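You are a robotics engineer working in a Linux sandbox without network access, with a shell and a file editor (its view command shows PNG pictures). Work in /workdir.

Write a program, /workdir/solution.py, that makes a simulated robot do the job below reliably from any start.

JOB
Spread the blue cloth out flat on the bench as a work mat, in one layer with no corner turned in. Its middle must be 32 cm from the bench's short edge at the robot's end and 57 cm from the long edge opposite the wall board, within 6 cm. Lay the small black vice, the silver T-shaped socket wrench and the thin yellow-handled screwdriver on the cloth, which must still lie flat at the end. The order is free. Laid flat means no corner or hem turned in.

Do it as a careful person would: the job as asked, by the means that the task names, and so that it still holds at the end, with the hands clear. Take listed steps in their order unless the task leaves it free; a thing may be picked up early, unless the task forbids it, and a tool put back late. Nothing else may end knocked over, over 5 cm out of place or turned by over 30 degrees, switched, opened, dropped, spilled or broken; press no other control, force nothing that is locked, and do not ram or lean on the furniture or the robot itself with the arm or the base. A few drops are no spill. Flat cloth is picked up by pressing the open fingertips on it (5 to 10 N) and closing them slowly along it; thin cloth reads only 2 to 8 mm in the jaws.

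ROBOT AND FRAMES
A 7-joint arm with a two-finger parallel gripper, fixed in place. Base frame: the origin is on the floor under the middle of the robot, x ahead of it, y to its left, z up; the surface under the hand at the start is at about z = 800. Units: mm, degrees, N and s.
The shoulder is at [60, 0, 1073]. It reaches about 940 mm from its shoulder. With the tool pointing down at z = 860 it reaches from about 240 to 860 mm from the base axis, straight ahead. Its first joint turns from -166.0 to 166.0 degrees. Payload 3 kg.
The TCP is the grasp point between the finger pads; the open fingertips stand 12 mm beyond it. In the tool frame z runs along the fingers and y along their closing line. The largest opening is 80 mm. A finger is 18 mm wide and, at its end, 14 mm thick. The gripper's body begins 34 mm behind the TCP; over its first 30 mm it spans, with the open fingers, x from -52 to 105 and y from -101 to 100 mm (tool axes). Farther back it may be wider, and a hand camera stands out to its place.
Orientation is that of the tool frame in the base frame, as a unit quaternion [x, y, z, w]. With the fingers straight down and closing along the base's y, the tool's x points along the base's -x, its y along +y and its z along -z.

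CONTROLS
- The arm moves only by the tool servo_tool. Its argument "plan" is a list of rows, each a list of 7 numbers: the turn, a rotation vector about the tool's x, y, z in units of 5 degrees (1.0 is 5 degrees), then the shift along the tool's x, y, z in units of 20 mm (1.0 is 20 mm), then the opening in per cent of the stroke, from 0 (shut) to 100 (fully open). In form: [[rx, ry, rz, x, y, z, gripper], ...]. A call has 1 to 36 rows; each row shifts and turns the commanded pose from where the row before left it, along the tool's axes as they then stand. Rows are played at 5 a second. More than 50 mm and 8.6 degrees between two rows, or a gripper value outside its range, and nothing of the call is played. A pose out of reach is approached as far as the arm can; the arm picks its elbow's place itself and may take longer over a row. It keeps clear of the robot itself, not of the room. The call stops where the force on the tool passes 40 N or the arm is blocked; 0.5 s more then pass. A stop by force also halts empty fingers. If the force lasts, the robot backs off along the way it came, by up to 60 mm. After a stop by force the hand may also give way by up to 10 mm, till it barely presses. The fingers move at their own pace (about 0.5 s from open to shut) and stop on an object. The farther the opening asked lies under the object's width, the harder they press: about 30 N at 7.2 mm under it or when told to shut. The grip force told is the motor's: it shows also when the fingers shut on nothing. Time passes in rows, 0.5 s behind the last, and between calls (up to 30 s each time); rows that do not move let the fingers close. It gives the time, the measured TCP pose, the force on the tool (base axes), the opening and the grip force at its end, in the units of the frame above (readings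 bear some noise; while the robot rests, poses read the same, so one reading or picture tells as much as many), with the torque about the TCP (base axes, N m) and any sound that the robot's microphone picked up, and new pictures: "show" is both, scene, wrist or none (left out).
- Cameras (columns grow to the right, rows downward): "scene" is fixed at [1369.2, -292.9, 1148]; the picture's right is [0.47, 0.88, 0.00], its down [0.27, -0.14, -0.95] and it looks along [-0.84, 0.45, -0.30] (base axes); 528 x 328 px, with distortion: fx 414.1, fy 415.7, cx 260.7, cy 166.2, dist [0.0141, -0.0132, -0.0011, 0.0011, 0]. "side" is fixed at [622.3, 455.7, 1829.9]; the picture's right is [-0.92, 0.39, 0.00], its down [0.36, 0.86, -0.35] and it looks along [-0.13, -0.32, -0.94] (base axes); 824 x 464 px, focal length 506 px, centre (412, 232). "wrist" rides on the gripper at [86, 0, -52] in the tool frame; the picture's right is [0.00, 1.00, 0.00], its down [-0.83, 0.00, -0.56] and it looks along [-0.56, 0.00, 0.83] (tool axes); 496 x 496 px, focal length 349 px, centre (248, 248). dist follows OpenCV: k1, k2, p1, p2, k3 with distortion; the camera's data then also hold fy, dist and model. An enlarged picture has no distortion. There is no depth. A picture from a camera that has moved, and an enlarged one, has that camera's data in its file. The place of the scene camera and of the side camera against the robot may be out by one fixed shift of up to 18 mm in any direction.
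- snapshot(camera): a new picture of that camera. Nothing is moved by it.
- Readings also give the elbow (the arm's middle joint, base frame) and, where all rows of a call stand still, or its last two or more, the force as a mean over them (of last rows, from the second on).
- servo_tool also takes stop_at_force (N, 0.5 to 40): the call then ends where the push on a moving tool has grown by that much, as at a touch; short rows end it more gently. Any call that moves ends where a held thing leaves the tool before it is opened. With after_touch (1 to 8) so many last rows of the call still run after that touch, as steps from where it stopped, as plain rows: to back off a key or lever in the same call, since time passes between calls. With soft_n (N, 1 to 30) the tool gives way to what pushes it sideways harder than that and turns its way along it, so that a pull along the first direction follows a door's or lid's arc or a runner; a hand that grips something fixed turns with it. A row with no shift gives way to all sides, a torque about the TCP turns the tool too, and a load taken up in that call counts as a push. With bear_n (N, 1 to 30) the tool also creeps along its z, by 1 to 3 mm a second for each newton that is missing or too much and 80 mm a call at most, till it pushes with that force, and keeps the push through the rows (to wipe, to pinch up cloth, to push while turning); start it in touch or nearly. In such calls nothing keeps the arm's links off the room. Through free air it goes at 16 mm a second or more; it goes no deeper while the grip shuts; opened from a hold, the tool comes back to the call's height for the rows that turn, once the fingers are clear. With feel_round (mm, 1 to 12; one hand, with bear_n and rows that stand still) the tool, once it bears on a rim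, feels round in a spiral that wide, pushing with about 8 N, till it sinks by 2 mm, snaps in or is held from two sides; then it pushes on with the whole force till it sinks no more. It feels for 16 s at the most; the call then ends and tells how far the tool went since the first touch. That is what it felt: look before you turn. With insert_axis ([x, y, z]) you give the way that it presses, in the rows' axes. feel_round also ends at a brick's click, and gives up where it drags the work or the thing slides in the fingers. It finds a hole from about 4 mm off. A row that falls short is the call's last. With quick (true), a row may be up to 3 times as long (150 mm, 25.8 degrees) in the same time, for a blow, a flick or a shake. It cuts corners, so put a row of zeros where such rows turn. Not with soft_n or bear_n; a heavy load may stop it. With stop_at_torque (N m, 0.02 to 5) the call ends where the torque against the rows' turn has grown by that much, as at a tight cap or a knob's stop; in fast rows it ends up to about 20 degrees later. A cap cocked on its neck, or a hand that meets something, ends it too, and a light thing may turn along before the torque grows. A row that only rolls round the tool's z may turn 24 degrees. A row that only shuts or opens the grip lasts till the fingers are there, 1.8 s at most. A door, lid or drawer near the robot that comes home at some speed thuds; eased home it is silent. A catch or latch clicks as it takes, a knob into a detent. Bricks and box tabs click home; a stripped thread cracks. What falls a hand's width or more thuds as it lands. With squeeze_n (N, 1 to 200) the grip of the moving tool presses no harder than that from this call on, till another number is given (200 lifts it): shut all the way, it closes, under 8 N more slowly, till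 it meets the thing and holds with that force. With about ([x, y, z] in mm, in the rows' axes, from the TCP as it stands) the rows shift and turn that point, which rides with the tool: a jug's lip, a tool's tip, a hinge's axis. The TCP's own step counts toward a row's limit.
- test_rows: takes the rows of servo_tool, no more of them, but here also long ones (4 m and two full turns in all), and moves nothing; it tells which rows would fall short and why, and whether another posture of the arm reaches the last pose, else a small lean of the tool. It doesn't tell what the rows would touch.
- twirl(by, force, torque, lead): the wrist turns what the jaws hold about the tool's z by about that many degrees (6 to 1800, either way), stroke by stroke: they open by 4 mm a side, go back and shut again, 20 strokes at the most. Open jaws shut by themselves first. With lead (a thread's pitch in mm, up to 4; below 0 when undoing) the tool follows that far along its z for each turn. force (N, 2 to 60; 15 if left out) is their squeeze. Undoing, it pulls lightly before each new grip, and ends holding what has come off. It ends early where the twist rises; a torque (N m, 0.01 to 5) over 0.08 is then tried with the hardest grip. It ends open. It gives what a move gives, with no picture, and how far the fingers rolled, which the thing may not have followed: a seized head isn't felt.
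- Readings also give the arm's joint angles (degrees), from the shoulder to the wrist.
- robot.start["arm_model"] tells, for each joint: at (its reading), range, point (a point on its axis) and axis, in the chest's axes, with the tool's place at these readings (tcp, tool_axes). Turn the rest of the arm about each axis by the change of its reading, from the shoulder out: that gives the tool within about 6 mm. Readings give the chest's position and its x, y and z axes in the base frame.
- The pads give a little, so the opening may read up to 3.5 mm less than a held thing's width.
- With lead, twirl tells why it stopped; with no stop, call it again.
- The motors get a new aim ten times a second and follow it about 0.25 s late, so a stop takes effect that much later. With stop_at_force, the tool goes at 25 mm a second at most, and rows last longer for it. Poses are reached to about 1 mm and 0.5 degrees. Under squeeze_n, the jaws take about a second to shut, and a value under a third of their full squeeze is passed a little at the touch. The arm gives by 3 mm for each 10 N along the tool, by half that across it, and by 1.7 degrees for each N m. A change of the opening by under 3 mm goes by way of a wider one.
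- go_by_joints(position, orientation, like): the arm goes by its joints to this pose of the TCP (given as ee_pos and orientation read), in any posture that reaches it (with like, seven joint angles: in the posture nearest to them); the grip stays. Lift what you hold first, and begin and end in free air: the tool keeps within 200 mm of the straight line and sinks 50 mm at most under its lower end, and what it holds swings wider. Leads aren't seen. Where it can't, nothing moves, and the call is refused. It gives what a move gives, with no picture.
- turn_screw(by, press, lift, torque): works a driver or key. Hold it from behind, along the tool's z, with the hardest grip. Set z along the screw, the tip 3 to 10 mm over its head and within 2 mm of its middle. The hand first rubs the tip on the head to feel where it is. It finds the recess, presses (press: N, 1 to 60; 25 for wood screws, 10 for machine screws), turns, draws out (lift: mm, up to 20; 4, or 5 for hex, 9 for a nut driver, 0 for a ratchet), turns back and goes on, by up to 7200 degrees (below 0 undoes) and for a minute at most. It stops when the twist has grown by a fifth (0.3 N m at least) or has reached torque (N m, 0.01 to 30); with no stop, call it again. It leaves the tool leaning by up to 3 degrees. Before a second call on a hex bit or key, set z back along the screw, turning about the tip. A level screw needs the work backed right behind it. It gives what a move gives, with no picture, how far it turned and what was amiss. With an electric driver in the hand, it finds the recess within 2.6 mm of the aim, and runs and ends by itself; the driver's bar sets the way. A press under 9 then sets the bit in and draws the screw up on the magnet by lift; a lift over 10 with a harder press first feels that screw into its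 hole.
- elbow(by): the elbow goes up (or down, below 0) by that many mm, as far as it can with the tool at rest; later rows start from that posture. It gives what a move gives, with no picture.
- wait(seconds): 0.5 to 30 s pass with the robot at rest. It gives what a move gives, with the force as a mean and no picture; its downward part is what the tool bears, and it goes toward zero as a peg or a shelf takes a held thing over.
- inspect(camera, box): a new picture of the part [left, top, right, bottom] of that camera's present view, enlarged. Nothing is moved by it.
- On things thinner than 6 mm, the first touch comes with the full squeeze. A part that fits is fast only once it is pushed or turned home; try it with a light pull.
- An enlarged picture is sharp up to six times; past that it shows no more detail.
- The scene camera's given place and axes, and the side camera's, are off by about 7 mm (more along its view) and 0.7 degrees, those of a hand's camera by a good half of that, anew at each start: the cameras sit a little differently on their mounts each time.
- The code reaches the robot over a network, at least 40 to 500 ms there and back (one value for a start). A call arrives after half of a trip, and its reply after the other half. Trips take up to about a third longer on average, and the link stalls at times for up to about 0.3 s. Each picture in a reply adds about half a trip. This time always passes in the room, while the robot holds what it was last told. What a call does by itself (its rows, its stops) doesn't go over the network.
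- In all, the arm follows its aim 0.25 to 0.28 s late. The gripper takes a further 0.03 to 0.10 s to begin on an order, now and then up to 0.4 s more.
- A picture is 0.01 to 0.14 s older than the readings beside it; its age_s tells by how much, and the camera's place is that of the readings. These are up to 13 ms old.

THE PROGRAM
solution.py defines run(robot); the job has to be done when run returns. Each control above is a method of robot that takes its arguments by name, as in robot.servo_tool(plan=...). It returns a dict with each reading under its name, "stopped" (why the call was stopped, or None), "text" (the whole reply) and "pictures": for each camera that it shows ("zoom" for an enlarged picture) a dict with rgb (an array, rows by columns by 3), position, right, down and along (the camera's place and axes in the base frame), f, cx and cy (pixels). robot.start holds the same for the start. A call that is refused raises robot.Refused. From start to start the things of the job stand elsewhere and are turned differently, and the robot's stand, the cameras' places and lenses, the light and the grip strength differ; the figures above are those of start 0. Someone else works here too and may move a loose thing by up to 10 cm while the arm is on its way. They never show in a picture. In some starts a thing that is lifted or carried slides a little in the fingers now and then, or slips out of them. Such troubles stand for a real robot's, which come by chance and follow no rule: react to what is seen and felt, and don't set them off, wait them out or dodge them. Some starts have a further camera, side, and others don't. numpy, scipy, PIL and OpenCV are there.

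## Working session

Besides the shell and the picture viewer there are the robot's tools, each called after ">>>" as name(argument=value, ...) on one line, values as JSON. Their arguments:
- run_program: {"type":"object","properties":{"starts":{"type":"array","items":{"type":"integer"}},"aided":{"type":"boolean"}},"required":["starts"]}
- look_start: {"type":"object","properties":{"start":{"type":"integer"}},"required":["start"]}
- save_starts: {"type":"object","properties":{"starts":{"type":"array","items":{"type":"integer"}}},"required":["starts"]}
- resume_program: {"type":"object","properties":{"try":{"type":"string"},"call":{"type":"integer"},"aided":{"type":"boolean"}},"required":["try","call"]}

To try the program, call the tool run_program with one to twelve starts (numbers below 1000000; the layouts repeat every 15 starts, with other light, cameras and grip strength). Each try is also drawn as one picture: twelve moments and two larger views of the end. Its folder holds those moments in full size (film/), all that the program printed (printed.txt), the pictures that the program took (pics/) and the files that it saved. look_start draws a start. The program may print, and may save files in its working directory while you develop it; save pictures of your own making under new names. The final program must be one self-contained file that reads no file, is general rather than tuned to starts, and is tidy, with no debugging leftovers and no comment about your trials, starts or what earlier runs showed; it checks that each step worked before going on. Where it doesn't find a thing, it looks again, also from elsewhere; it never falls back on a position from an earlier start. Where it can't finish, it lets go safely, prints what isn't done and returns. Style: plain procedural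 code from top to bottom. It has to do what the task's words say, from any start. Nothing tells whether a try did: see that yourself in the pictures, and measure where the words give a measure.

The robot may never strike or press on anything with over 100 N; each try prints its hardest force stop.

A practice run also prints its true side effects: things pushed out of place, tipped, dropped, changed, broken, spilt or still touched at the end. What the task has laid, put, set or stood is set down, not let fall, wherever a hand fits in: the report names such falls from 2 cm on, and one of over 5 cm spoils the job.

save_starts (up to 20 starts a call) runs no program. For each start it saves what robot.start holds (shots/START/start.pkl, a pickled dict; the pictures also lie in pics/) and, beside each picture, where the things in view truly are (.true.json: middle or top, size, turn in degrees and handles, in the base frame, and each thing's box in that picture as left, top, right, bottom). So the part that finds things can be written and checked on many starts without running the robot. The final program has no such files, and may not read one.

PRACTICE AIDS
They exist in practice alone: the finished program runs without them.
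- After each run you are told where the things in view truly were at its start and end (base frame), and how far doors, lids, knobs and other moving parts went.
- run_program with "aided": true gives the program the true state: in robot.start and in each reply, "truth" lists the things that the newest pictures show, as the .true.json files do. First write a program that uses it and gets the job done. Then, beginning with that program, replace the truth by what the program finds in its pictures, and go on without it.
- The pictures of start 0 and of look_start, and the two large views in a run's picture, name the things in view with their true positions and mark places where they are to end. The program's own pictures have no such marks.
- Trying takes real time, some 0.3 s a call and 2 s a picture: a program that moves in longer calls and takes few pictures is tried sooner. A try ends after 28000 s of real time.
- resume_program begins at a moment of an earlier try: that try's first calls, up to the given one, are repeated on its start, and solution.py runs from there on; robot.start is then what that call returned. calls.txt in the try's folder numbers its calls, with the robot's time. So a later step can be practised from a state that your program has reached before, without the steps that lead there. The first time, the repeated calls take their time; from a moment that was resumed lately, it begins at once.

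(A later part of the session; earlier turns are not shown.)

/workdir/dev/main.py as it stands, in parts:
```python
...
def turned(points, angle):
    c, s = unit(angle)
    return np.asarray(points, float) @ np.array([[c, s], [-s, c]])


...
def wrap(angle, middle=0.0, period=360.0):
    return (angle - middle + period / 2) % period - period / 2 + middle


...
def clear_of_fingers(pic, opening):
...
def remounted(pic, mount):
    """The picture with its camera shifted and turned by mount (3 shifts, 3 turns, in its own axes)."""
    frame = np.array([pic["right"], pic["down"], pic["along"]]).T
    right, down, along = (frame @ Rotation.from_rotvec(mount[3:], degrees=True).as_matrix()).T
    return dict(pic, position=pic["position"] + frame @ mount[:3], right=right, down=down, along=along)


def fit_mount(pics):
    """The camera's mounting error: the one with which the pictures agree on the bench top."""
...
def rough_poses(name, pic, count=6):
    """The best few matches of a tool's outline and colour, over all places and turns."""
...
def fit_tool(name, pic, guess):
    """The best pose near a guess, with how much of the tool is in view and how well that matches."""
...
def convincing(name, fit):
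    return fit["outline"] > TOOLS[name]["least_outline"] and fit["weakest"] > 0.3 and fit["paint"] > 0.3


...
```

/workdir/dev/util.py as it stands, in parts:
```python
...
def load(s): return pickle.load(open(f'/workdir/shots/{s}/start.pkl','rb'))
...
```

```bash
cd /workdir && sed -n 528,570p dev/main.py; cat dev/aided.py; ls runs/005_start3 runs/005_start3/film; cat runs/005_start3/printed.txt | tail -40
```

```text
            job.mount = fit_mount(pics)
            pics = [remounted(pic, job.mount) for pic in pics]
        edges = [edge_points(pic) for pic in pics]
        edge = near_edge(edges, angle + np.arange(-4, 4.1, 0.25), lambda _: offset + 30)
        corner = free_corner(edges, *edge) if edge else None
        if corner is not None:
            break
    else:
        raise CannotFinish("the bench's long edge was not found")

    job.corner, job.bench_yaw = corner, edge[0]
    job.goal = corner + turned((FROM_SHORT_EDGE, FROM_LONG_EDGE), job.bench_yaw)
    for pic in reversed(pics):
        job.cloth = job.cloth or see_cloth(pic)
        for name in TOOLS:
            job.tools[name] = job.tools[name] or see_tool(name, pic, None)
    job.clutter = clutter_map(job, pics)


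def look_for(job, name, yaw=None):
    """Look at a thing from above. If it isn't where it was, look from higher up, then all over the bench."""
    last = job.cloth if name == "cloth" else job.tools[name] or job.lost_at.get(name)
    views = []
    if last:
        views = [(last["xy"], 340 if name == "cloth" else 300, yaw), (last["xy"], 430, job.bench_yaw + 90)]
    for height, twist in ((430, 0), (330, 165)):
        views += [(job.goal + turned(spot, job.bench_yaw), height, job.bench_yaw + twist)
                  for spot in ((0, 0), (120, -200), (-130, -300), (-150, 150), (-130, 430), (130, 150))]
    for count, (xy, height, wanted) in enumerate(views):
        if name == "cloth":
            job.cloth = None
        elif count:
            job.tools[name] = None
        known = job.tools.get(name)
        take_in(job, view(job, xy, height, wanted))
        found = job.cloth if name == "cloth" else job.tools[name]
        if found and found is not known:
            if distance(found["xy"], xy) < 60:
                return found
            take_in(job, view(job, found["xy"], 340 if name == "cloth" else 300))
            found = job.cloth if name == "cloth" else job.tools[name]
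            if found:
                return found
import pickle
import numpy as np
from scipy.spatial.transform import Rotation as Rot

S = {}
BENCH_Z = 800.0
CAM = np.array([86.0, 0, -52.0])
SHOULDER = np.array([60.0, 0, 1073.0])
UP = np.array([0, 0, 1.0])
NAMES = {'vice': 'stump vice', 'wrench': 'combination wrench', 'driver': 'tuning screwdriver', 'cloth': 'microfibre cloth'}
# grasp point, direction of the tool's x in the thing's frame, width, opening
GRASP = {'vice': ((0, 6), 90, 44, 66), 'wrench': ((-35, 6.5), 0, 8, 36), 'driver': ((-35, 0), 0, 8, 32)}

def unit(a):
    return np.array([np.cos(np.radians(a)), np.sin(np.radians(a))])

def turned(v, a):
    c, s = unit(a)
    return np.asarray(v, float) @ np.array([[c, s], [-s, c]])

def bearing(v):
    return np.degrees(np.arctan2(v[1], v[0]))

def wrap(a, mid=0.0):
    return (a - mid + 180) % 360 - 180 + mid

def axes(yaw, pitch):
    # pitch > 0: the fingers swing toward the camera's side, so the camera looks more nearly straight down
    return Rot.from_euler('ZYY'[:2], [yaw, 180 + pitch], degrees=True).as_matrix()

def at(xy, z):
    return np.array([xy[0], xy[1], z], float)

def azimuth(p):
    return bearing(np.asarray(p[:2]) - SHOULDER[:2])

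def reachable(p, yaw, pitch, slack=0):
    z = axes(yaw, pitch)[:, 2]
    f = p - 207 * z - SHOULDER
    u = f - (f @ z) * z
    d = np.linalg.norm(f - 88 * u / np.linalg.norm(u))
    return 300 < d < 700 + slack and -105 < yaw - azimuth(f + SHOULDER) < 200

def log(tag, r):
    print(tag, 't', r['time_s'], r['ee_pos'], 'F', r['wrist_force'], 'w', r['gripper_width'], r['grasp_force'], 'J', [round(j) for j in r.get('joint angles')], r['stopped'] or '', [l for l in r['text'].split('\n') if 'sound' in l or 'heard' in l] or '')

def hand():
    r = S['r']
    R = Rot.from_quat(r['orientation']).as_matrix()
    yaw = wrap(bearing(R[:2, 1]) - 90, S['yaw'])
    pitch = np.degrees(np.arcsin(-R[:2, 2] @ unit(yaw)))
    return np.array(r['ee_pos'], float), R, yaw, pitch

def play(rows, tag='', show=None, **kw):
    for i in range(0, len(rows), 36):
        last = i + 36 >= len(rows)
        S['r'] = S['robot'].servo_tool(plan=rows[i:i + 36], **({'show': show} if show and last else {}), **kw)
        log(tag, S['r'])
        if S['r']['stopped']: break
    return S['r']

def go(p1, yaw1=None, pitch1=None, opening=None, step=45.0, turn=8.0, tag='go', **kw):
    p, R, yaw, pitch = hand()
    yaw1 = S['yaw'] if yaw1 is None else yaw1
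    pitch1 = S['pitch'] if pitch1 is None else pitch1
    if opening is not None: S['opening'] = opening
    n = int(max(1, np.ceil(np.linalg.norm(p1 - p) / step), np.ceil(np.hypot(yaw1 - yaw, pitch1 - pitch) / turn)))
    rows = []
    for k in range(1, n + 1):
        Rk = axes(yaw + (yaw1 - yaw) * k / n, pitch + (pitch1 - pitch) * k / n)
        rows.append([*Rot.from_matrix(R.T @ Rk).as_rotvec(degrees=True) / 5, *R.T @ (p1 - p) / n / 20, S['opening'] / 0.8])
        R = Rk
    r = play([[float(v) for v in row] for row in rows], tag, **kw)
    S['yaw'], S['pitch'] = yaw1, pitch1
    if r['stopped']: S['yaw'] = wrap(hand()[2], yaw)
    return r

def note(r, tag):
    T = {t['name']: t for t in r.get('truth', [])}
    for k, n in NAMES.items():
        if n in T:
            t = T[n]
            new = (np.array(t['centre'][:2]), t.get('yaw', 0))
            old = S['T'].get(k)
            if old is not None and (np.linalg.norm(old[0] - new[0]) > 2 or abs(wrap(old[1] - new[1])) > 2): print('   CHANGED', k, old, '->', new, t.get('tilt'))
            S['T'][k] = new
            if k == 'cloth': S['corners'] = np.array(t['corners'])
    S['all'].update(T)
    S['data'].append(dict(tag=tag, pic=r['pictures']['wrist'], truth=dict(S['all']), seen=list(T), width=r['gripper_width'], time=r['time_s']))
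    pickle.dump(S['data'], open('views.pkl', 'wb'))

def look(xy, height, yaw, tag, pitches=(34, 25, 15, 5)):
    for pitch in pitches:
        R = axes(yaw, pitch)
        view = R @ np.array([-0.56, 0, 0.83])
        p = at(xy, BENCH_Z) - view * height / -view[2] - R @ CAM
        if reachable(p, yaw, pitch): break
    r = go(p, yaw, pitch, opening=80, show='wrist', tag='look')
    note(r, tag)

def plan(name, pose, goal):
    g, d, width, opening = GRASP[name]
    a, b = pose[0] + turned(g, pose[1]), goal[0] + turned(g, goal[1])
    best = None
    for flip in (0, 180):
        y0, y1 = wrap(pose[1] + d + flip, azimuth(a) + 47), wrap(goal[1] + d + flip, azimuth(b) + 47)
        for pitch in (0, 5, -5, 10, 15, 20, 25, 30, 35):
            if reachable(at(a, 813), y0, pitch) and reachable(at(b, 813), y1, pitch):
                cost = abs(pitch) * 10 + abs(y0 - S['yaw']) + abs(y1 - y0)
                if best is None or cost < best[0]: best = (cost, a, y0, b, y1, pitch)
    return best[1:]

def carry(name, goal):
    g, d, width, opening = GRASP[name]
    for attempt in range(4):
        a, y0, b, y1, pitch = plan(name, S['T'][name], goal)
        look(S['T'][name][0], 300, y0, 'pre ' + name)
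        a, y0, b, y1, pitch = plan(name, S['T'][name], goal)
        print('plan', name, a, y0, b, y1, pitch)
        tip = 12 * np.cos(np.radians(pitch)) + 9 * abs(np.sin(np.radians(pitch)))
        r = go(at(a, BENCH_Z + 90), y0, pitch, opening=opening, show='wrist'); note(r, 'above ' + name)
        if np.linalg.norm(plan(name, S['T'][name], goal)[0] - a) > 4: continue
        go(at(a, BENCH_Z + tip + 26))
        r = go(at(a, BENCH_Z + tip - 5), step=3, stop_at_force=3, tag='touch')
        p = hand()[0]
        go(p + 1.5 * UP)
        S['opening'] = 0
        r = play([[0, 0, 0, 0, 0, 0, 0]] * 2, 'shut', show='wrist'); note(r, 'shut ' + name)
        z = r['ee_pos'][2]
        if abs(r['gripper_width'] - width) < 5:
            r = go(at(a, z + 38), step=15, tag='lift')
            if not r['stopped']: r = go(at(b, z + 38), y1, step=30, tag='carry', show='wrist'); note(r, 'held ' + name)
            if not r['stopped'] and abs(r['gripper_width'] - width) < 5:
                go(at(b, z + 16))
                r = go(at(b, z - 6), step=2, stop_at_force=2.5, tag='set')
                go(hand()[0] + 0.5 * UP, opening=width + 12)
                go(hand()[0] + 70 * UP, step=25)
                look(goal[0], 300, y1, 'after ' + name)
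                print('placed', name, S['T'][name], 'wanted', goal)
                if np.linalg.norm(S['T'][name][0] - goal[0]) < 15: return
                continue
            print(r['text'])
        go(hand()[0], opening=opening)
        go(hand()[0] + 70 * UP, step=25)
        look(hand()[0][:2], 380, S['yaw'], 'lost ' + name)

def run(robot):
    S.update(robot=robot, r=robot.start, opening=80, yaw=0, pitch=0, T={}, all={}, data=[])
    note(robot.start, 'start')
    b = S['all']['bench left side']; o = np.array(b['top'][:2]); A = b['yaw']
    B = lambda x, y: o + turned((x, y), A)
    p = hand()[0]
    for d in (12, -12):
        az = bearing(p) + d
        look(unit(az) * (max(np.linalg.norm(p[:2]), 450) + 60), 480, az, 'first', (25,))
    y = turned(-o, -A)[1]
    for x, dy in ((-110, -400), (30, -330), (-90, 0), (-110, 380)):
        look(B(x, y + dy), 480, A + np.clip(dy / 20, -10, 10), 'survey', (25, 15, 5))
    target = B(-20, 15)
    v = turned(S['T']['vice'][0] - o, -A)
    if v[1] > -160:
        carry('vice', (B(-235, -20), A + 180))
    for attempt in range(3):
        look(S['T']['cloth'][0], 340, A + 90, 'pre cloth')
        c = S['T']['cloth'][0]
        if np.linalg.norm(c - target) < 10: break
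        g = c + turned((20, -75), A)
        r = go(at(g, 900), A + 90, 0, show='wrist'); note(r, 'above cloth')
        if np.linalg.norm(c - S['T']['cloth'][0]) > 5: continue
        go(at(g, 830))
        go(at(g, 808), step=2, stop_at_force=3)
        go(hand()[0] + at(target - c, 0), step=16, bear_n=4, tag='slide')
        go(hand()[0] + 60 * UP, step=15)
        look(target, 340, A + 90, 'after cloth')
        if np.linalg.norm(S['T']['cloth'][0] - target) < 10: break
    c = S['T']['cloth'][0]
    carry('vice', (c + turned((30, 66), A), A - 90))
    carry('wrench', (c + turned((0, -52), A), A))
    carry('driver', (c + turned((0, 0), A), A))
    look(c, 340, S['yaw'], 'end')
    print(S['all'])
runs/005_start3:
calls.txt
film
film.png
pics
printed.txt
solution.py
views.pkl

runs/005_start3/film:
00_0s.png
01_20s.png
02_32s.png
03_51s.png
04_67s.png
05_85s.png
06_98s.png
07_117s.png
08_131s.png
09_154s.png
10_176s.png
11_197s.png
chest axes: [[1.0, 0.0001, -0.0002], [-0.0001, 1.0, -0.0003], [0.0002, 0.0003, 1.0]]
stopped in row 3: the held thing left the tool; the commanded pose is now the measured one
go t 145.1 [677.8, 443.0, 851.2] F [0.1, 0.4, -0.8] w 36.1 0.0 J [34, 54, 2, 68, -2, 58, -15]  
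go t 146.3 [676.9, 442.6, 920.6] F [-0.4, 0.0, -0.1] w 36.1 0.0 J [34, 48, 3, 68, -2, 64, -15]  
look t 148.3 [599.1, 342.4, 1122.6] F [0.4, -0.3, -1.6] w 79.9 0.1 J [31, 18, 3, 86, -2, 80, -18]  
look t 150.5 [654.6, 430.5, 1039.1] F [-0.6, 0.4, -0.6] w 79.9 0.0 J [34, 42, 3, 60, -3, 84, -8]  
plan wrench [687.65506858 470.84745674] 45.0 [507.4246212  394.07790411] 44.999999999999986 0
go t 152.3 [687.6, 468.6, 892.8] F [0.8, 0.0, -0.7] w 36.0 0.0 J [35, 57, 3, 57, -3, 66, -7]  
go t 154.2 [688.6, 470.6, 836.1] F [0.3, 0.3, 0.5] w 36.0 0.0 J [35, 62, 3, 55, -3, 62, -7]  
touch t 157.0 [686.9, 470.7, 812.4] F [0.1, -0.2, 0.7] w 36.0 0.4 J [35, 64, 3, 55, -3, 61, -7] stopped in row 10: the force on the tool changed by as much as was asked; the commanded pose now lies on the row's line, as far along as the tool got 
go t 157.8 [687.0, 471.6, 814.3] F [-0.6, -0.7, -1.3] w 36.0 0.1 J [35, 65, 4, 54, -3, 62, -7]  
shut t 159.2 [686.9, 471.8, 814.4] F [-0.3, -0.4, 0.0] w 7.1 24.3 J [35, 65, 4, 54, -3, 61, -7]  
lift t 160.6 [689.0, 470.9, 851.4] F [0.0, 0.0, -1.1] w 7.1 24.8 J [35, 61, 3, 54, -4, 64, -7]  
carry t 162.7 [507.0, 392.9, 852.5] F [-0.3, 0.1, -1.0] w 7.1 25.1 J [36, 26, 5, 118, -4, 36, -1]  
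   CHANGED wrench (array([716., 491.]), 45.0) -> (array([536., 413.]), 45.0) 2
go t 163.7 [507.1, 395.2, 829.5] F [0.2, 0.2, -1.4] w 7.1 25.2 J [36, 29, 5, 117, -4, 34, 0]  
set t 166.1 [506.7, 393.4, 818.3] F [0.1, 0.3, 0.6] w 7.1 24.9 J [36, 30, 5, 117, -4, 33, -1] stopped in row 8: the force on the tool changed by as much as was asked; the commanded pose now lies on the row's line, as far along as the tool got 
go t 167.5 [506.3, 393.4, 819.2] F [-0.2, 0.5, -0.6] w 20.4 0.0 J [36, 30, 5, 117, -5, 33, 0]  
go t 168.8 [506.7, 393.6, 887.3] F [-0.3, 0.9, -0.4] w 20.4 0.1 J [36, 22, 6, 118, -4, 40, -1]  
look t 170.2 [545.2, 420.9, 1018.7] F [0.4, 0.4, 0.1] w 80.3 0.1 J [37, 38, 6, 69, -4, 98, -2]  
placed wrench (array([536., 413.]), 45.0) wanted (array([536.76955262, 414.23044738]), 45.0)
look t 175.7 [771.5, 399.3, 1005.8] F [0.0, 0.0, 0.5] w 80.3 0.1 J [-1, 46, 38, 82, -34, 28, -174]  
plan driver [778.18844449 402.50243366] 220.00000000000003 [475.25126266 426.25126266] 225.0 15
go t 177.2 [778.0, 403.7, 888.6] F [0.1, 0.5, -0.3] w 31.6 0.1 J [10, 62, 33, 60, -33, 51, -179]  
go t 178.5 [776.5, 402.3, 843.0] F [0.0, -0.3, 0.4] w 31.6 0.1 J [10, 66, 32, 60, -34, 47, -178]  
touch t 181.6 [779.8, 400.3, 814.1] F [0.2, 0.0, 0.9] w 31.6 0.0 J [11, 69, 31, 58, -34, 46, -179] stopped in row 12: the force on the tool changed by as much as was asked; the commanded pose now lies on the row's line, as far along as the tool got 
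go t 182.4 [779.8, 400.4, 815.6] F [-0.1, -0.3, 0.3] w 31.6 0.0 J [11, 69, 31, 58, -34, 46, -179]  
shut t 183.7 [779.8, 400.5, 815.7] F [-0.8, -0.8, 0.8] w 5.9 24.9 J [11, 69, 31, 58, -34, 46, -178]  
   CHANGED driver (array([805., 425.]), 40.0) -> (array([807., 424.]), 40.0) 23
lift t 185.2 [777.3, 402.7, 853.6] F [0.2, 0.1, 0.0] w 5.9 25.5 J [10, 65, 32, 60, -33, 48, -178]  
carry t 188.1 [476.2, 425.3, 852.8] F [0.2, -0.6, -0.3] w 5.9 25.0 J [9, 29, 33, 125, -45, 19, -147]  
   CHANGED driver (array([807., 424.]), 40.0) -> (array([501., 451.]), 45.0) 23
go t 189.1 [473.7, 424.9, 830.8] F [0.0, -0.1, 0.7] w 5.9 25.2 J [11, 32, 31, 124, -47, 18, -146]  
set t 191.5 [475.5, 427.1, 819.4] F [0.8, -0.4, 1.4] w 5.9 25.4 J [12, 34, 29, 123, -49, 17, -144] stopped in row 8: the force on the tool changed by as much as was asked; the commanded pose now lies on the row's line, as far along as the tool got 
go t 192.9 [475.2, 427.0, 819.4] F [0.4, 1.1, 1.1] w 20.0 0.1 J [13, 34, 29, 124, -50, 17, -143]  
go t 194.1 [476.2, 426.9, 889.4] F [0.5, 0.2, -0.5] w 20.1 0.1 J [4, 26, 40, 126, -39, 24, -152]  
look t 195.4 [467.9, 416.5, 1008.9] F [-0.5, -0.4, 0.6] w 80.1 0.0 J [-13, 5, 55, 139, -24, 4, -161]  
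placed driver (array([501., 452.]), 45.0) wanted (array([500., 451.]), 45.0)
look t 196.5 [470.9, 423.6, 1048.5] F [-1.4, 0.7, 1.2] w 80.1 0.2 J [-21, -3, 68, 137, 8, 10, -185]  
{'microfibre cloth': {'name': 'microfibre cloth', 'centre': [500.0, 451.0, 803.0], 'corners': [[504.0, 593.0, 803.0], [356.0, 452.0, 804.0], [498.0, 302.0, 803.0], [644.0, 444.0, 803.0]], 'top_z': 805.0}, 'bench left side': {'name': 'bench left side', 'top': [523.0, 453.0, 800.0], 'size': [540.0, 580.0], 'yaw': 45.0}, 'stump vice': {'name': 'stump vice', 'centre': [474.0, 520.0, 812.0], 'size': [44.0, 90.0, 16.0], 'yaw': -45.0, 'tilt': 1, 'foot_top_z': [803.0, 821.0]}, 'combination wrench': {'name': 'combination wrench', 'centre': [536.0, 413.0, 811.0], 'size': [177.0, 72.0, 21.0], 'yaw': 45.0, 'tilt': 3, 'foot_top_z': [795.0, 826.0]}, 'tuning screwdriver': {'name': 'tuning screwdriver', 'centre': [501.0, 452.0, 808.0], 'size': [160.0, 8.0, 8.0], 'yaw': 45.0, 'tilt': 18, 'foot_top_z': [802.0, 814.0]}, 'packing leaflet': {'name': 'packing leaflet', 'centre': [509.0, 184.0, 800.0], 'corners': [[483.0, 271.0, 800.0], [418.0, 188.0, 800.0], [535.0, 97.0, 800.0], [600.0, 180.0, 800.0]], 'top_z': 802.0}, 'thick round file': {'name': 'thick round file', 'centre': [696.0, 252.0, 803.0], 'size': [216.0, 6.0, 6.0], 'yaw': 48.0, 'tilt': 23, 'foot_top_z': [799.0, 806.0]}, 'stump vice spindle': {'name': 'stump vice spindle', 'centre': [515.0, 527.0, 812.0], 'moves': 'slides', 'axis': [-0.7, 0.71, 0.01], 'now': -0.0, 'shut_open': [0.0, 12.0]}, 'stump vice thumb screw': {'name': 'stump vice thumb screw', 'centre': [531.0, 511.0, 812.0], 'handles': [[532.0, 510.0, 812.0]], 'moves': 'turns', 'axis': [0.7, -0.71, -0.01], 'pivot': [508.0, 534.0, 812.0], 'now': 0.0, 'shut_open': [-3600.0, 0.0]}, 'steel tray': {'name':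 'steel tray', 'centre': [-37.0, 931.0, 809.0], 'size': [240.0, 210.0, 18.0], 'yaw': 45.0, 'tilt': 0, 'foot_top_z': [800.0, 818.0]}, 'flat carton': {'name': 'flat carton', 'centre': [-201.0, 1013.0, 1050.0], 'size': [300.0, 50.0, 500.0], 'yaw': 45.0, 'tilt': 0, 'foot_top_z': [800.0, 1300.0]}, 'fore nut far clip': {'name': 'fore nut far clip', 'centre': [711.0, 897.0, 822.0], 'moves': 'slides', 'axis': [-0.71, 0.71, 0.0], 'now': -0.0, 'shut_open': [0.0, 4.0]}}
```

View /workdir/start0/pics/000_side.png

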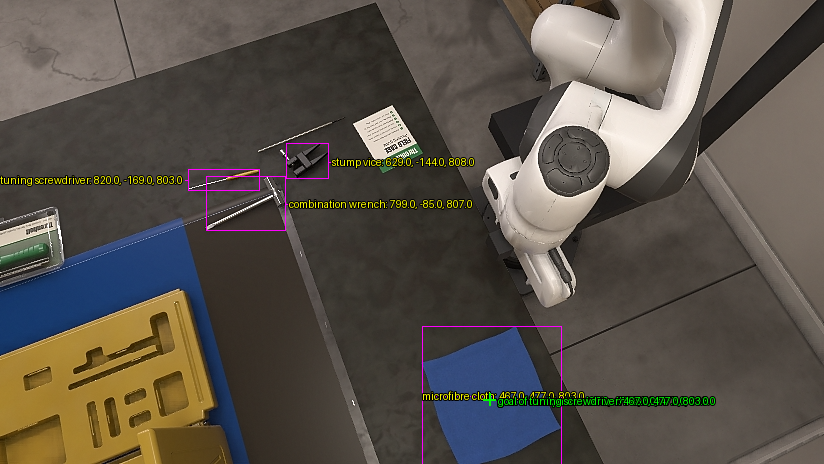

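```bash
cd /workdir/dev && cat > ev3.py <<'EOF'
import sys,time,pickle
from main import *
N={'vice':'stump vice','wrench':'combination wrench','screwdriver':'tuning screwdriver'}
def tpose(name,t):
    xy=np.array(t['centre'][:2]);y=t['yaw']
    if name=='vice': return xy,y+90
    if name=='wrench': return xy+turned((0,6.5),y),y
    return xy,y
if __name__=='__main__':
  for run_ in sys.argv[1:]:
    D=pickle.load(open(f'../runs/{run_}/views.pkl','rb'))
    m=fit_mount([dict(d['pic'],clear=clear_of_fingers(d['pic'],d['width'])) for d in D[1:7]])
    for i,d in enumerate(D):
        pic=remounted(dict(d['pic'],clear=clear_of_fingers(d['pic'],d['width'])),m)
        s=f"{run_[4:]} {i:2d} {d['tag']:12s}"
        k=d['tag'].split()
        t0=time.time()
        if k[0] in ('above','shut') and k[1]!='cloth':
            name={'driver':'screwdriver'}.get(k[1],k[1])
            xy,y=tpose(name,d['truth'][N[name]])
            f=fit_tool(name,pic,dict(xy=xy,yaw=y))
            s+=f" out {f['outline']:.2f} seen {f['seen']:.2f} ratio {f['outline']/f['seen']:.2f} paint {f['paint']:.2f} d {turned(f['xy']-xy,-y).round(1)} {f['yaw']-y:.1f} | off:"
            for off,dy in (((0,15),0),((25,0),0),((20,30),20),((-40,-40),-30),((0,-12),10)):
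                f=fit_tool(name,pic,dict(xy=xy+turned(off,y),yaw=y+dy)); s+=f" {f['outline']/max(f['seen'],.01):.2f}"
            print(s,flush=True)
        if k[0] not in ('first','survey','pre','after','lost','end'): continue
        for name in N:
            if N[name] not in d['truth']: s+=' |'+' '*44; continue
            C=sorted([fit_tool(name,pic,g) for g in rough_poses(name,pic)],key=quality,reverse=True)
            xy,y=tpose(name,d['truth'][N[name]])
            good=lambda c:np.linalg.norm(c['xy']-xy)<10 and abs(wrap(c['yaw']-y))<8
            ok=[c for c in C if good(c)]; bad=[c for c in C if not good(c)]
            bad=[c for c in bad if convincing(name,c)] or bad
            F=lambda c:f"{c['outline']:.2f} {c['paint']:5.2f} {c['weakest']:5.2f}{'*' if convincing(name,c) else ' '}"
            s+=' |'+(f" {F(ok[0])} v{ok[0]['seen']:.1f} e{np.linalg.norm(ok[0]['xy']-xy):.0f}" if ok else ' '*26)
            s+=f" F {F(bad[0])}" if bad else ' '*13
        print(s,f'{time.time()-t0:.1f}',flush=True)
EOF
(python ev3.py 005_start2 005_start3 > /tmp/a.txt & python ev3.py 005_start5 005_start6 > /tmp/b.txt; wait); cat /tmp/a.txt /tmp/b.txt
```

```text
start2  1 first        |                           F 0.22  0.60  0.07  |                           F 0.64  0.58  0.43* |                           F 0.85 -0.07  0.77  3.8
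start2  2 first        | 0.63  0.99  0.56* v1.0 e2 F 0.22  0.77  0.12  |                           F 0.45 -0.01 -0.01  |                           F 0.69  0.44  0.55* 3.8
start2  3 survey       |                           F 0.15  0.91  0.12  |                           F 0.59  0.63  0.00  |                           F 0.85  0.00  0.80  4.2
start2  4 survey       | 0.67  1.00  0.61* v1.0 e2 F 0.31  0.81  0.07  | 0.66  0.78  0.64* v0.8 e2 F 0.58  0.62  0.00  | 0.81  0.92  0.78* v1.0 e1 F 0.86  0.00  0.83  4.7
start2  5 survey       | 0.61  0.98  0.58* v1.0 e1 F 0.29  0.92  0.09  | 0.75  0.82  0.19  v0.9 e2 F 0.61  0.62  0.26  |                           F 0.81  0.00  0.80  5.1
start2  6 survey       |                           F 0.19  0.76  0.05  |                           F 0.43  0.49  0.00  |                           F 0.70  0.00  0.49  5.6
start3  1 first        |                           F 0.10  0.63  0.06  |                           F 0.56  0.60  0.13  |                           F 0.80 -0.04  0.70  6.2
start3  2 first        | 0.64  0.64  0.58* v1.0 e3 F 0.23  0.61 -0.03  |                           F 0.28  0.30  0.14  |                           F 0.66  0.00  0.45  6.1
start3  3 survey       | 0.56  0.96  0.51* v1.0 e2 F 0.17  0.88  0.10  |                           F 0.50  0.63 -0.01  | 0.87  0.84  0.84* v1.0 e4 F 0.81  0.00  0.74  6.4
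start3  4 survey       | 0.55  0.97  0.44* v1.0 e4 F 0.30  0.96  0.08  | 0.84  0.97  0.62* v1.0 e7 F 0.52  0.85  0.20  | 0.89  0.99  0.88* v1.0 e5 F 0.37  0.99 -0.04  3.9
start3  5 survey       | 0.61  0.90  0.47* v1.0 e3 F 0.08  0.96  0.00  |                           F 0.41  0.46 -0.05  |                           F 0.81 -0.00  0.72  6.4
start3  6 survey       |                           F 0.33  0.31  0.11  |                           F 0.55  0.63  0.34* |                           F 0.72  0.17  0.57  5.9
start3  7 pre vice     | 0.55  0.94  0.40* v1.0 e3 F 0.14  0.95  0.09  |                           F 0.54  0.24 -0.01  | 0.40  0.99  0.01  v0.5 e4 F 0.85  0.07  0.79  2.2
start3  8 above vice   out 0.62 seen 1.00 ratio 0.62 paint 0.96 d [ 2.5 -2.5] -1.2 | off: 0.18 0.35 0.05 0.03 0.36
start3  9 shut vice    out 0.00 seen 0.00 ratio nan paint 0.00 d [9.5 1.3] -6.8 | off: 0.00 0.00 0.00 0.34 0.00
start3 10 lost vice    | 0.61  0.87  0.46* v1.0 e1 F 0.21  0.99  0.10  | 0.36  0.41  0.21  v0.5 e5 F 0.36  0.57 -0.09  | 0.84  0.96  0.80* v1.0 e3 F 0.53  0.71  0.40* 3.1
start3 11 pre vice     | 0.65  0.91  0.55* v1.0 e1 F 0.33  0.98  0.10  | 0.81  0.94  0.54* v1.0 e5 F 0.62  0.60  0.14  | 0.89  0.98  0.87* v1.0 e2 F 0.52  0.98  0.29  2.5
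start3 12 above vice   out 0.66 seen 1.00 ratio 0.66 paint 0.97 d [ 2.2 -1.1] -1.8 | off: 0.27 0.28 0.06 0.09 0.42
start3 13 shut vice    out 0.40 seen 0.78 ratio 0.52 paint 0.99 d [ 2.3 -2.2] -2.0 | off: 0.17 0.14 0.23 0.14 0.26
start3 15 after vice   | 0.61  0.99  0.45* v1.0 e2 F 0.16  0.97  0.06  |                           F 0.32  0.27 -0.04  |                           F 0.44 -0.00  0.44  2.5
start3 16 pre cloth    |                           F 0.16  0.68  0.10  |                           F 0.39  0.45  0.02  |                           F 0.67 -0.00  0.43  2.9
start3 18 after cloth  |                           F 0.26  0.79  0.08  | 0.68  0.62  0.49* v0.9 e2 F 0.57  0.49  0.32* | 0.56  0.95  0.37* v0.8 e5 F 0.34  0.97 -0.02  2.8
start3 19 pre vice     | 0.61  0.98  0.45* v1.0 e1 F 0.11  0.96  0.05  |                           F 0.33  0.23 -0.01  |                           F 0.70  0.00  0.45  2.3
start3 20 above vice   out 0.63 seen 1.00 ratio 0.63 paint 0.93 d [ 1.8 -1. ] -1.0 | off: 0.23 0.23 0.03 0.03 0.35
start3 21 shut vice    out 0.39 seen 0.77 ratio 0.50 paint 0.99 d [ 3.3 -1.8] -1.6 | off: 0.17 0.14 0.00 0.06 0.27
start3 23 after vice   | 0.70  0.71  0.62* v1.0 e1 F 0.21  0.75  0.04  | 0.47  0.45  0.00  v0.5 e3 F 0.39  0.41  0.00  |                           F 0.71  0.01  0.62  2.3
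start3 24 pre wrench   |                           F 0.33  0.88  0.14  | 0.83  0.92  0.60* v1.0 e3 F 0.61  0.60  0.19  | 0.88  0.99  0.86* v1.0 e1 F 0.70  0.43  0.68* 2.2
start3 25 above wrench out 0.82 seen 1.00 ratio 0.82 paint 0.91 d [-0.   2.4] 0.6 | off: 0.67 0.45 0.10 0.08 0.57
start3 26 shut wrench  out 0.24 seen 0.40 ratio 0.58 paint 0.39 d [-1.1  6.1] 4.0 | off: 0.58 0.11 0.08 0.12 0.51
start3 28 lost wrench  | 0.63  0.81  0.57* v1.0 e4 F 0.35  0.96  0.15  | 0.83  0.94  0.57* v1.0 e4 F 0.62  0.61  0.24  | 0.87  0.97  0.86* v1.0 e2 F 0.77  0.41  0.63* 2.7
start3 29 pre wrench   |                           F 0.33  0.87  0.16  | 0.82  0.92  0.54* v1.0 e3 F 0.62  0.60  0.25  | 0.88  0.97  0.86* v1.0 e2 F 0.77  0.42  0.66* 2.0
start3 30 above wrench out 0.82 seen 1.00 ratio 0.82 paint 0.90 d [0.1 2.6] 0.6 | off: 0.65 0.45 0.11 0.07 0.56
start3 31 shut wrench  out 0.23 seen 0.40 ratio 0.58 paint 0.38 d [-1.3  6. ] 3.6 | off: 0.58 0.06 0.16 0.10 0.50
start3 33 lost wrench  | 0.64  0.82  0.56* v1.0 e4 F 0.36  0.93  0.14  | 0.83  0.93  0.51* v1.0 e3 F 0.62  0.59  0.25  | 0.87  0.98  0.85* v1.0 e2 F 0.74  0.40  0.58* 2.7
start3 34 pre wrench   | 0.13  0.88  0.00  v0.2 e6 F 0.33  0.89  0.12  | 0.82  0.92  0.54* v1.0 e3 F 0.61  0.59  0.26  | 0.88  0.98  0.87* v1.0 e2 F 0.64  0.43  0.63* 2.0
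start3 35 above wrench out 0.82 seen 1.00 ratio 0.82 paint 0.91 d [0.5 1.6] 0.0 | off: 0.62 0.53 0.09 0.10 0.60
start3 36 shut wrench  out 0.21 seen 0.37 ratio 0.58 paint 0.35 d [-0.6  5.8] 3.0 | off: 0.59 0.14 0.18 0.09 0.53
start3 38 lost wrench  | 0.64  0.79  0.56* v1.0 e4 F 0.31  1.00  0.17  | 0.83  0.96  0.64* v1.0 e3 F 0.67  0.67  0.33* | 0.87  0.98  0.85* v1.0 e2 F 0.74  0.38  0.57* 2.5
start3 39 pre wrench   | 0.31  0.76  0.24  v0.5 e4 F 0.31  0.99  0.19  | 0.85  0.92  0.65* v1.0 e3 F 0.68  0.64  0.38* | 0.86  0.96  0.82* v1.0 e3 F 0.70  0.42  0.53* 2.1
start3 40 above wrench out 0.84 seen 1.00 ratio 0.84 paint 0.88 d [0.3 2.5] 0.4 | off: 0.71 0.49 0.14 0.08 0.56
start3 41 shut wrench  out 0.24 seen 0.40 ratio 0.61 paint 0.32 d [-0.   7.1] 4.0 | off: 0.61 0.38 0.26 0.05 0.47
start3 43 after wrench | 0.71  0.75  0.64* v1.0 e4 F 0.25  0.82  0.08  | 0.87  0.94  0.77* v1.0 e4 F 0.49  0.48  0.26  |                           F 0.85  0.00  0.83  2.1
start3 44 pre driver   |                           F 0.09  0.65 -0.05  |                           F 0.46  0.48  0.15  | 0.89  1.00  0.87* v1.0 e1 F 0.38  1.00 -0.03  2.3
start3 45 above driver out 0.87 seen 1.00 ratio 0.87 paint 1.00 d [ 1.4 -1.7] -0.4 | off: 0.18 0.78 0.13 0.01 0.63
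start3 46 shut driver  out 0.44 seen 0.51 ratio 0.88 paint 0.19 d [ 3.4 -2.8] 0.4 | off: 0.11 0.81 0.10 -0.01 0.81
start3 48 after driver | 0.75  0.84  0.68* v1.0 e1 F 0.26  0.98  0.11  | 0.86  0.98  0.73* v1.0 e2 F 0.68  0.63  0.27  | 0.89  0.97  0.88* v1.0 e1 F 0.84  0.00  0.83  2.3
start3 49 end          | 0.74  0.84  0.68* v1.0 e1 F 0.26  0.99  0.11  | 0.87  0.98  0.74* v1.0 e1 F 0.58  0.62  0.04  | 0.90  0.98  0.88* v1.0 e1 F 0.86  0.00  0.85  2.8
start5  1 first        |                           F 0.16  0.72  0.02  |                           F 0.60  0.64  0.39* |                           F 0.82  0.00  0.74  3.8
start5  2 first        | 0.17  0.97  0.00  v0.3 e2 F 0.13  0.93  0.00  |                           F 0.27  0.27 -0.09  |                           F 0.67  0.00  0.48  3.7
start5  3 survey       |                           F 0.15  0.88  0.12  |                           F 0.54  0.62  0.00  |                           F 0.82  0.00  0.77  3.9
start5  4 survey       | 0.66  0.98  0.57* v1.0 e1 F 0.30  0.80  0.04  | 0.61  0.71  0.57* v0.7 e1 F 0.54  0.63 -0.01  | 0.79  0.84  0.70* v1.0 e3 F 0.81  0.00  0.81  4.5
start5  5 survey       | 0.66  0.94  0.62* v1.0 e1 F 0.28  0.97 -0.02  | 0.78  0.89  0.41* v0.9 e2 F 0.61  0.61  0.25  |                           F 0.79  0.00  0.71  4.4
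start5  6 survey       |                           F 0.12  0.71  0.08  |                           F 0.42  0.50  0.03  |                           F 0.69  0.00  0.48  5.2
start6  1 first        | 0.59  0.80  0.51* v1.0 e0 F 0.32  0.94  0.12  | 0.64  0.75  0.60* v0.8 e3 F 0.46  0.60  0.01  | 0.53  0.95  0.26  v0.6 e0 F 0.37  0.95 -0.03  5.3
start6  2 first        |                           F 0.14  0.88  0.14  |                           F 0.46  0.60 -0.01  |                           F 0.76  0.00  0.60  5.5
start6  3 survey       | 0.46  0.93  0.19  v0.7 e1 F 0.19  0.86 -0.02  |                           F 0.49  0.62 -0.05  |                           F 0.81  0.00  0.73  4.4
start6  4 survey       | 0.62  0.89  0.46* v1.0 e1 F 0.29  0.90  0.04  | 0.77  0.92  0.47* v1.0 e3 F 0.49  0.61 -0.01  | 0.81  0.85  0.78* v1.0 e0 F 0.81  0.02  0.81  4.6
start6  5 survey       | 0.57  0.61  0.47* v1.0 e1 F 0.33  0.94  0.09  | 0.77  0.88  0.41* v1.0 e4 F 0.62  0.62  0.28  | 0.83  0.96  0.77* v1.0 e1 F 0.82  0.03  0.82  4.1
start6  6 survey       |                           F 0.33  0.26  0.10  |                           F 0.42  0.47  0.06  |                           F 0.59  0.54  0.50* 5.6
start6  7 pre vice     | 0.65  0.69  0.56* v1.0 e0 F 0.11  0.91 -0.01  |                           F 0.50  0.29  0.00  |                           F 0.86  0.03  0.79  2.7
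start6  8 above vice   out 0.59 seen 1.00 ratio 0.59 paint 0.84 d [-0.8  0.9] 0.0 | off: 0.24 0.09 -0.01 0.08 0.14
start6  9 shut vice    out 0.29 seen 0.50 ratio 0.57 paint 0.00 d [-4.3  1.1] 0.4 | off: 0.28 0.17 0.02 0.23 0.16
start6 11 lost vice    | 0.58  0.79  0.46* v1.0 e1 F 0.16  0.92  0.06  |                           F 0.35  0.39 -0.08  |                           F 0.65  0.00  0.48  3.5
start6 12 pre vice     | 0.61  0.90  0.47* v1.0 e0 F 0.20  0.88  0.01  |                           F 0.32  0.32  0.13  |                           F 0.45  0.00  0.44  3.1
start6 13 above vice   out 0.58 seen 1.00 ratio 0.58 paint 0.75 d [-1.   0.4] -0.6 | off: 0.25 0.13 0.04 0.12 0.28
start6 14 shut vice    out 0.29 seen 0.49 ratio 0.58 paint 0.00 d [-3.8  0.3] -0.4 | off: 0.29 0.20 0.11 0.30 0.20
start6 16 after vice   | 0.58  0.94  0.44* v1.0 e1 F 0.10  0.94  0.02  |                           F 0.27  0.29  0.11  |                           F 0.43  0.00  0.39  2.3
start6 17 pre cloth    |                           F 0.06  0.98  0.00  |                           F 0.41  0.50  0.10  |                           F 0.66  0.00  0.48  2.9
start6 19 after cloth  |                           F 0.32  0.84  0.08  | 0.66  0.62  0.42* v0.9 e1 F 0.46  0.47  0.07  |                           F 0.66  0.08  0.36  3.0
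start6 20 pre vice     | 0.62  0.99  0.48* v1.0 e1 F 0.13  0.98  0.05  |                           F 0.28  0.29  0.16  |                           F 0.64  0.00  0.38  2.7
start6 21 above vice   out 0.62 seen 1.00 ratio 0.62 paint 0.99 d [ 0.7 -0.7] -1.0 | off: 0.24 0.21 0.04 0.02 0.36
start6 22 shut vice    out 0.28 seen 0.66 ratio 0.43 paint 0.39 d [0.3 0.3] 2.0 | off: 0.20 0.09 0.03 0.16 0.23
start6 24 lost vice    | 0.56  0.97  0.41* v1.0 e1 F 0.11  0.97 -0.02  |                           F 0.36  0.42  0.00  |                           F 0.67  0.00  0.49  3.1
start6 25 pre vice     | 0.60  0.94  0.42* v1.0 e1 F 0.15  0.92  0.04  |                           F 0.32  0.25  0.07  |                           F 0.66  0.00  0.47  2.3
start6 26 above vice   out 0.64 seen 1.00 ratio 0.64 paint 0.97 d [ 1.5 -0.8] -0.4 | off: 0.24 0.21 0.06 0.02 0.21
start6 27 shut vice    out 0.29 seen 0.60 ratio 0.49 paint 0.39 d [ 1.  -1.1] 0.6 | off: 0.13 0.11 0.02 0.23 0.12
start6 29 after vice   | 0.71  0.75  0.58* v1.0 e1 F 0.17  0.79  0.09  |                           F 0.40  0.28  0.08  |                           F 0.66  0.00  0.61  2.2
start6 30 pre wrench   |                           F 0.29  0.83 -0.01  | 0.82  0.95  0.68* v1.0 e2 F 0.61  0.56  0.28  | 0.86  0.93  0.85* v1.0 e0 F 0.35  0.95 -0.04  2.1
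start6 31 above wrench out 0.59 seen 0.74 ratio 0.79 paint 0.73 d [ 2.  -1.5] -1.4 | off: 0.18 0.57 0.08 0.08 0.57
start6 32 shut wrench  out 0.19 seen 0.21 ratio 0.90 paint 0.19 d [-5.8 -0.1] -1.6 | off: 0.63 0.90 -0.04 0.13 0.75
start6 34 after wrench | 0.72  0.67  0.61* v1.0 e0 F 0.26  0.96  0.08  | 0.86  0.97  0.75* v1.0 e1 F 0.60  0.59  0.12  | 0.40  0.94  0.07  v0.5 e2 F 0.83  0.00  0.81  1.9
start6 35 pre driver   |                           F 0.14  0.80  0.08  |                           F 0.42  0.44  0.19  | 0.89  0.97  0.87* v1.0 e1 F 0.37  0.96 -0.02  1.8
start6 36 above driver out 0.74 seen 0.85 ratio 0.87 paint 0.99 d [-1.1 -0.4] -0.4 | off: 0.46 0.76 0.20 0.01 0.21
start6 37 shut driver  out 0.31 seen 0.37 ratio 0.85 paint 0.12 d [ 0.5 -0.4] -0.4 | off: 0.55 0.76 -0.03 -0.02 0.71
start6 39 after driver | 0.74  0.71  0.66* v1.0 e0 F 0.26  0.96  0.11  | 0.85  0.98  0.71* v1.0 e1 F 0.55  0.32  0.32* | 0.89  0.98  0.88* v1.0 e2 F 0.86  0.00  0.83  1.9
start6 40 end          | 0.73  0.69  0.66* v1.0 e0 F 0.26  0.98  0.10  | 0.87  0.98  0.72* v1.0 e1 F 0.53  0.35  0.32* | 0.90  0.97  0.88* v1.0 e1 F 0.87  0.00  0.84  2.3/workdir/dev/ev3.py:22: RuntimeWarning: invalid value encountered in scalar divide
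  s+=f" out {f['outline']:.2f} seen {f['seen']:.2f} ratio {f['outline']/f['seen']:.2f} paint {f['paint']:.2f} d {turned(f['xy']-xy,-y).round(1)} {f['yaw']-y:.1f} | off:"
```

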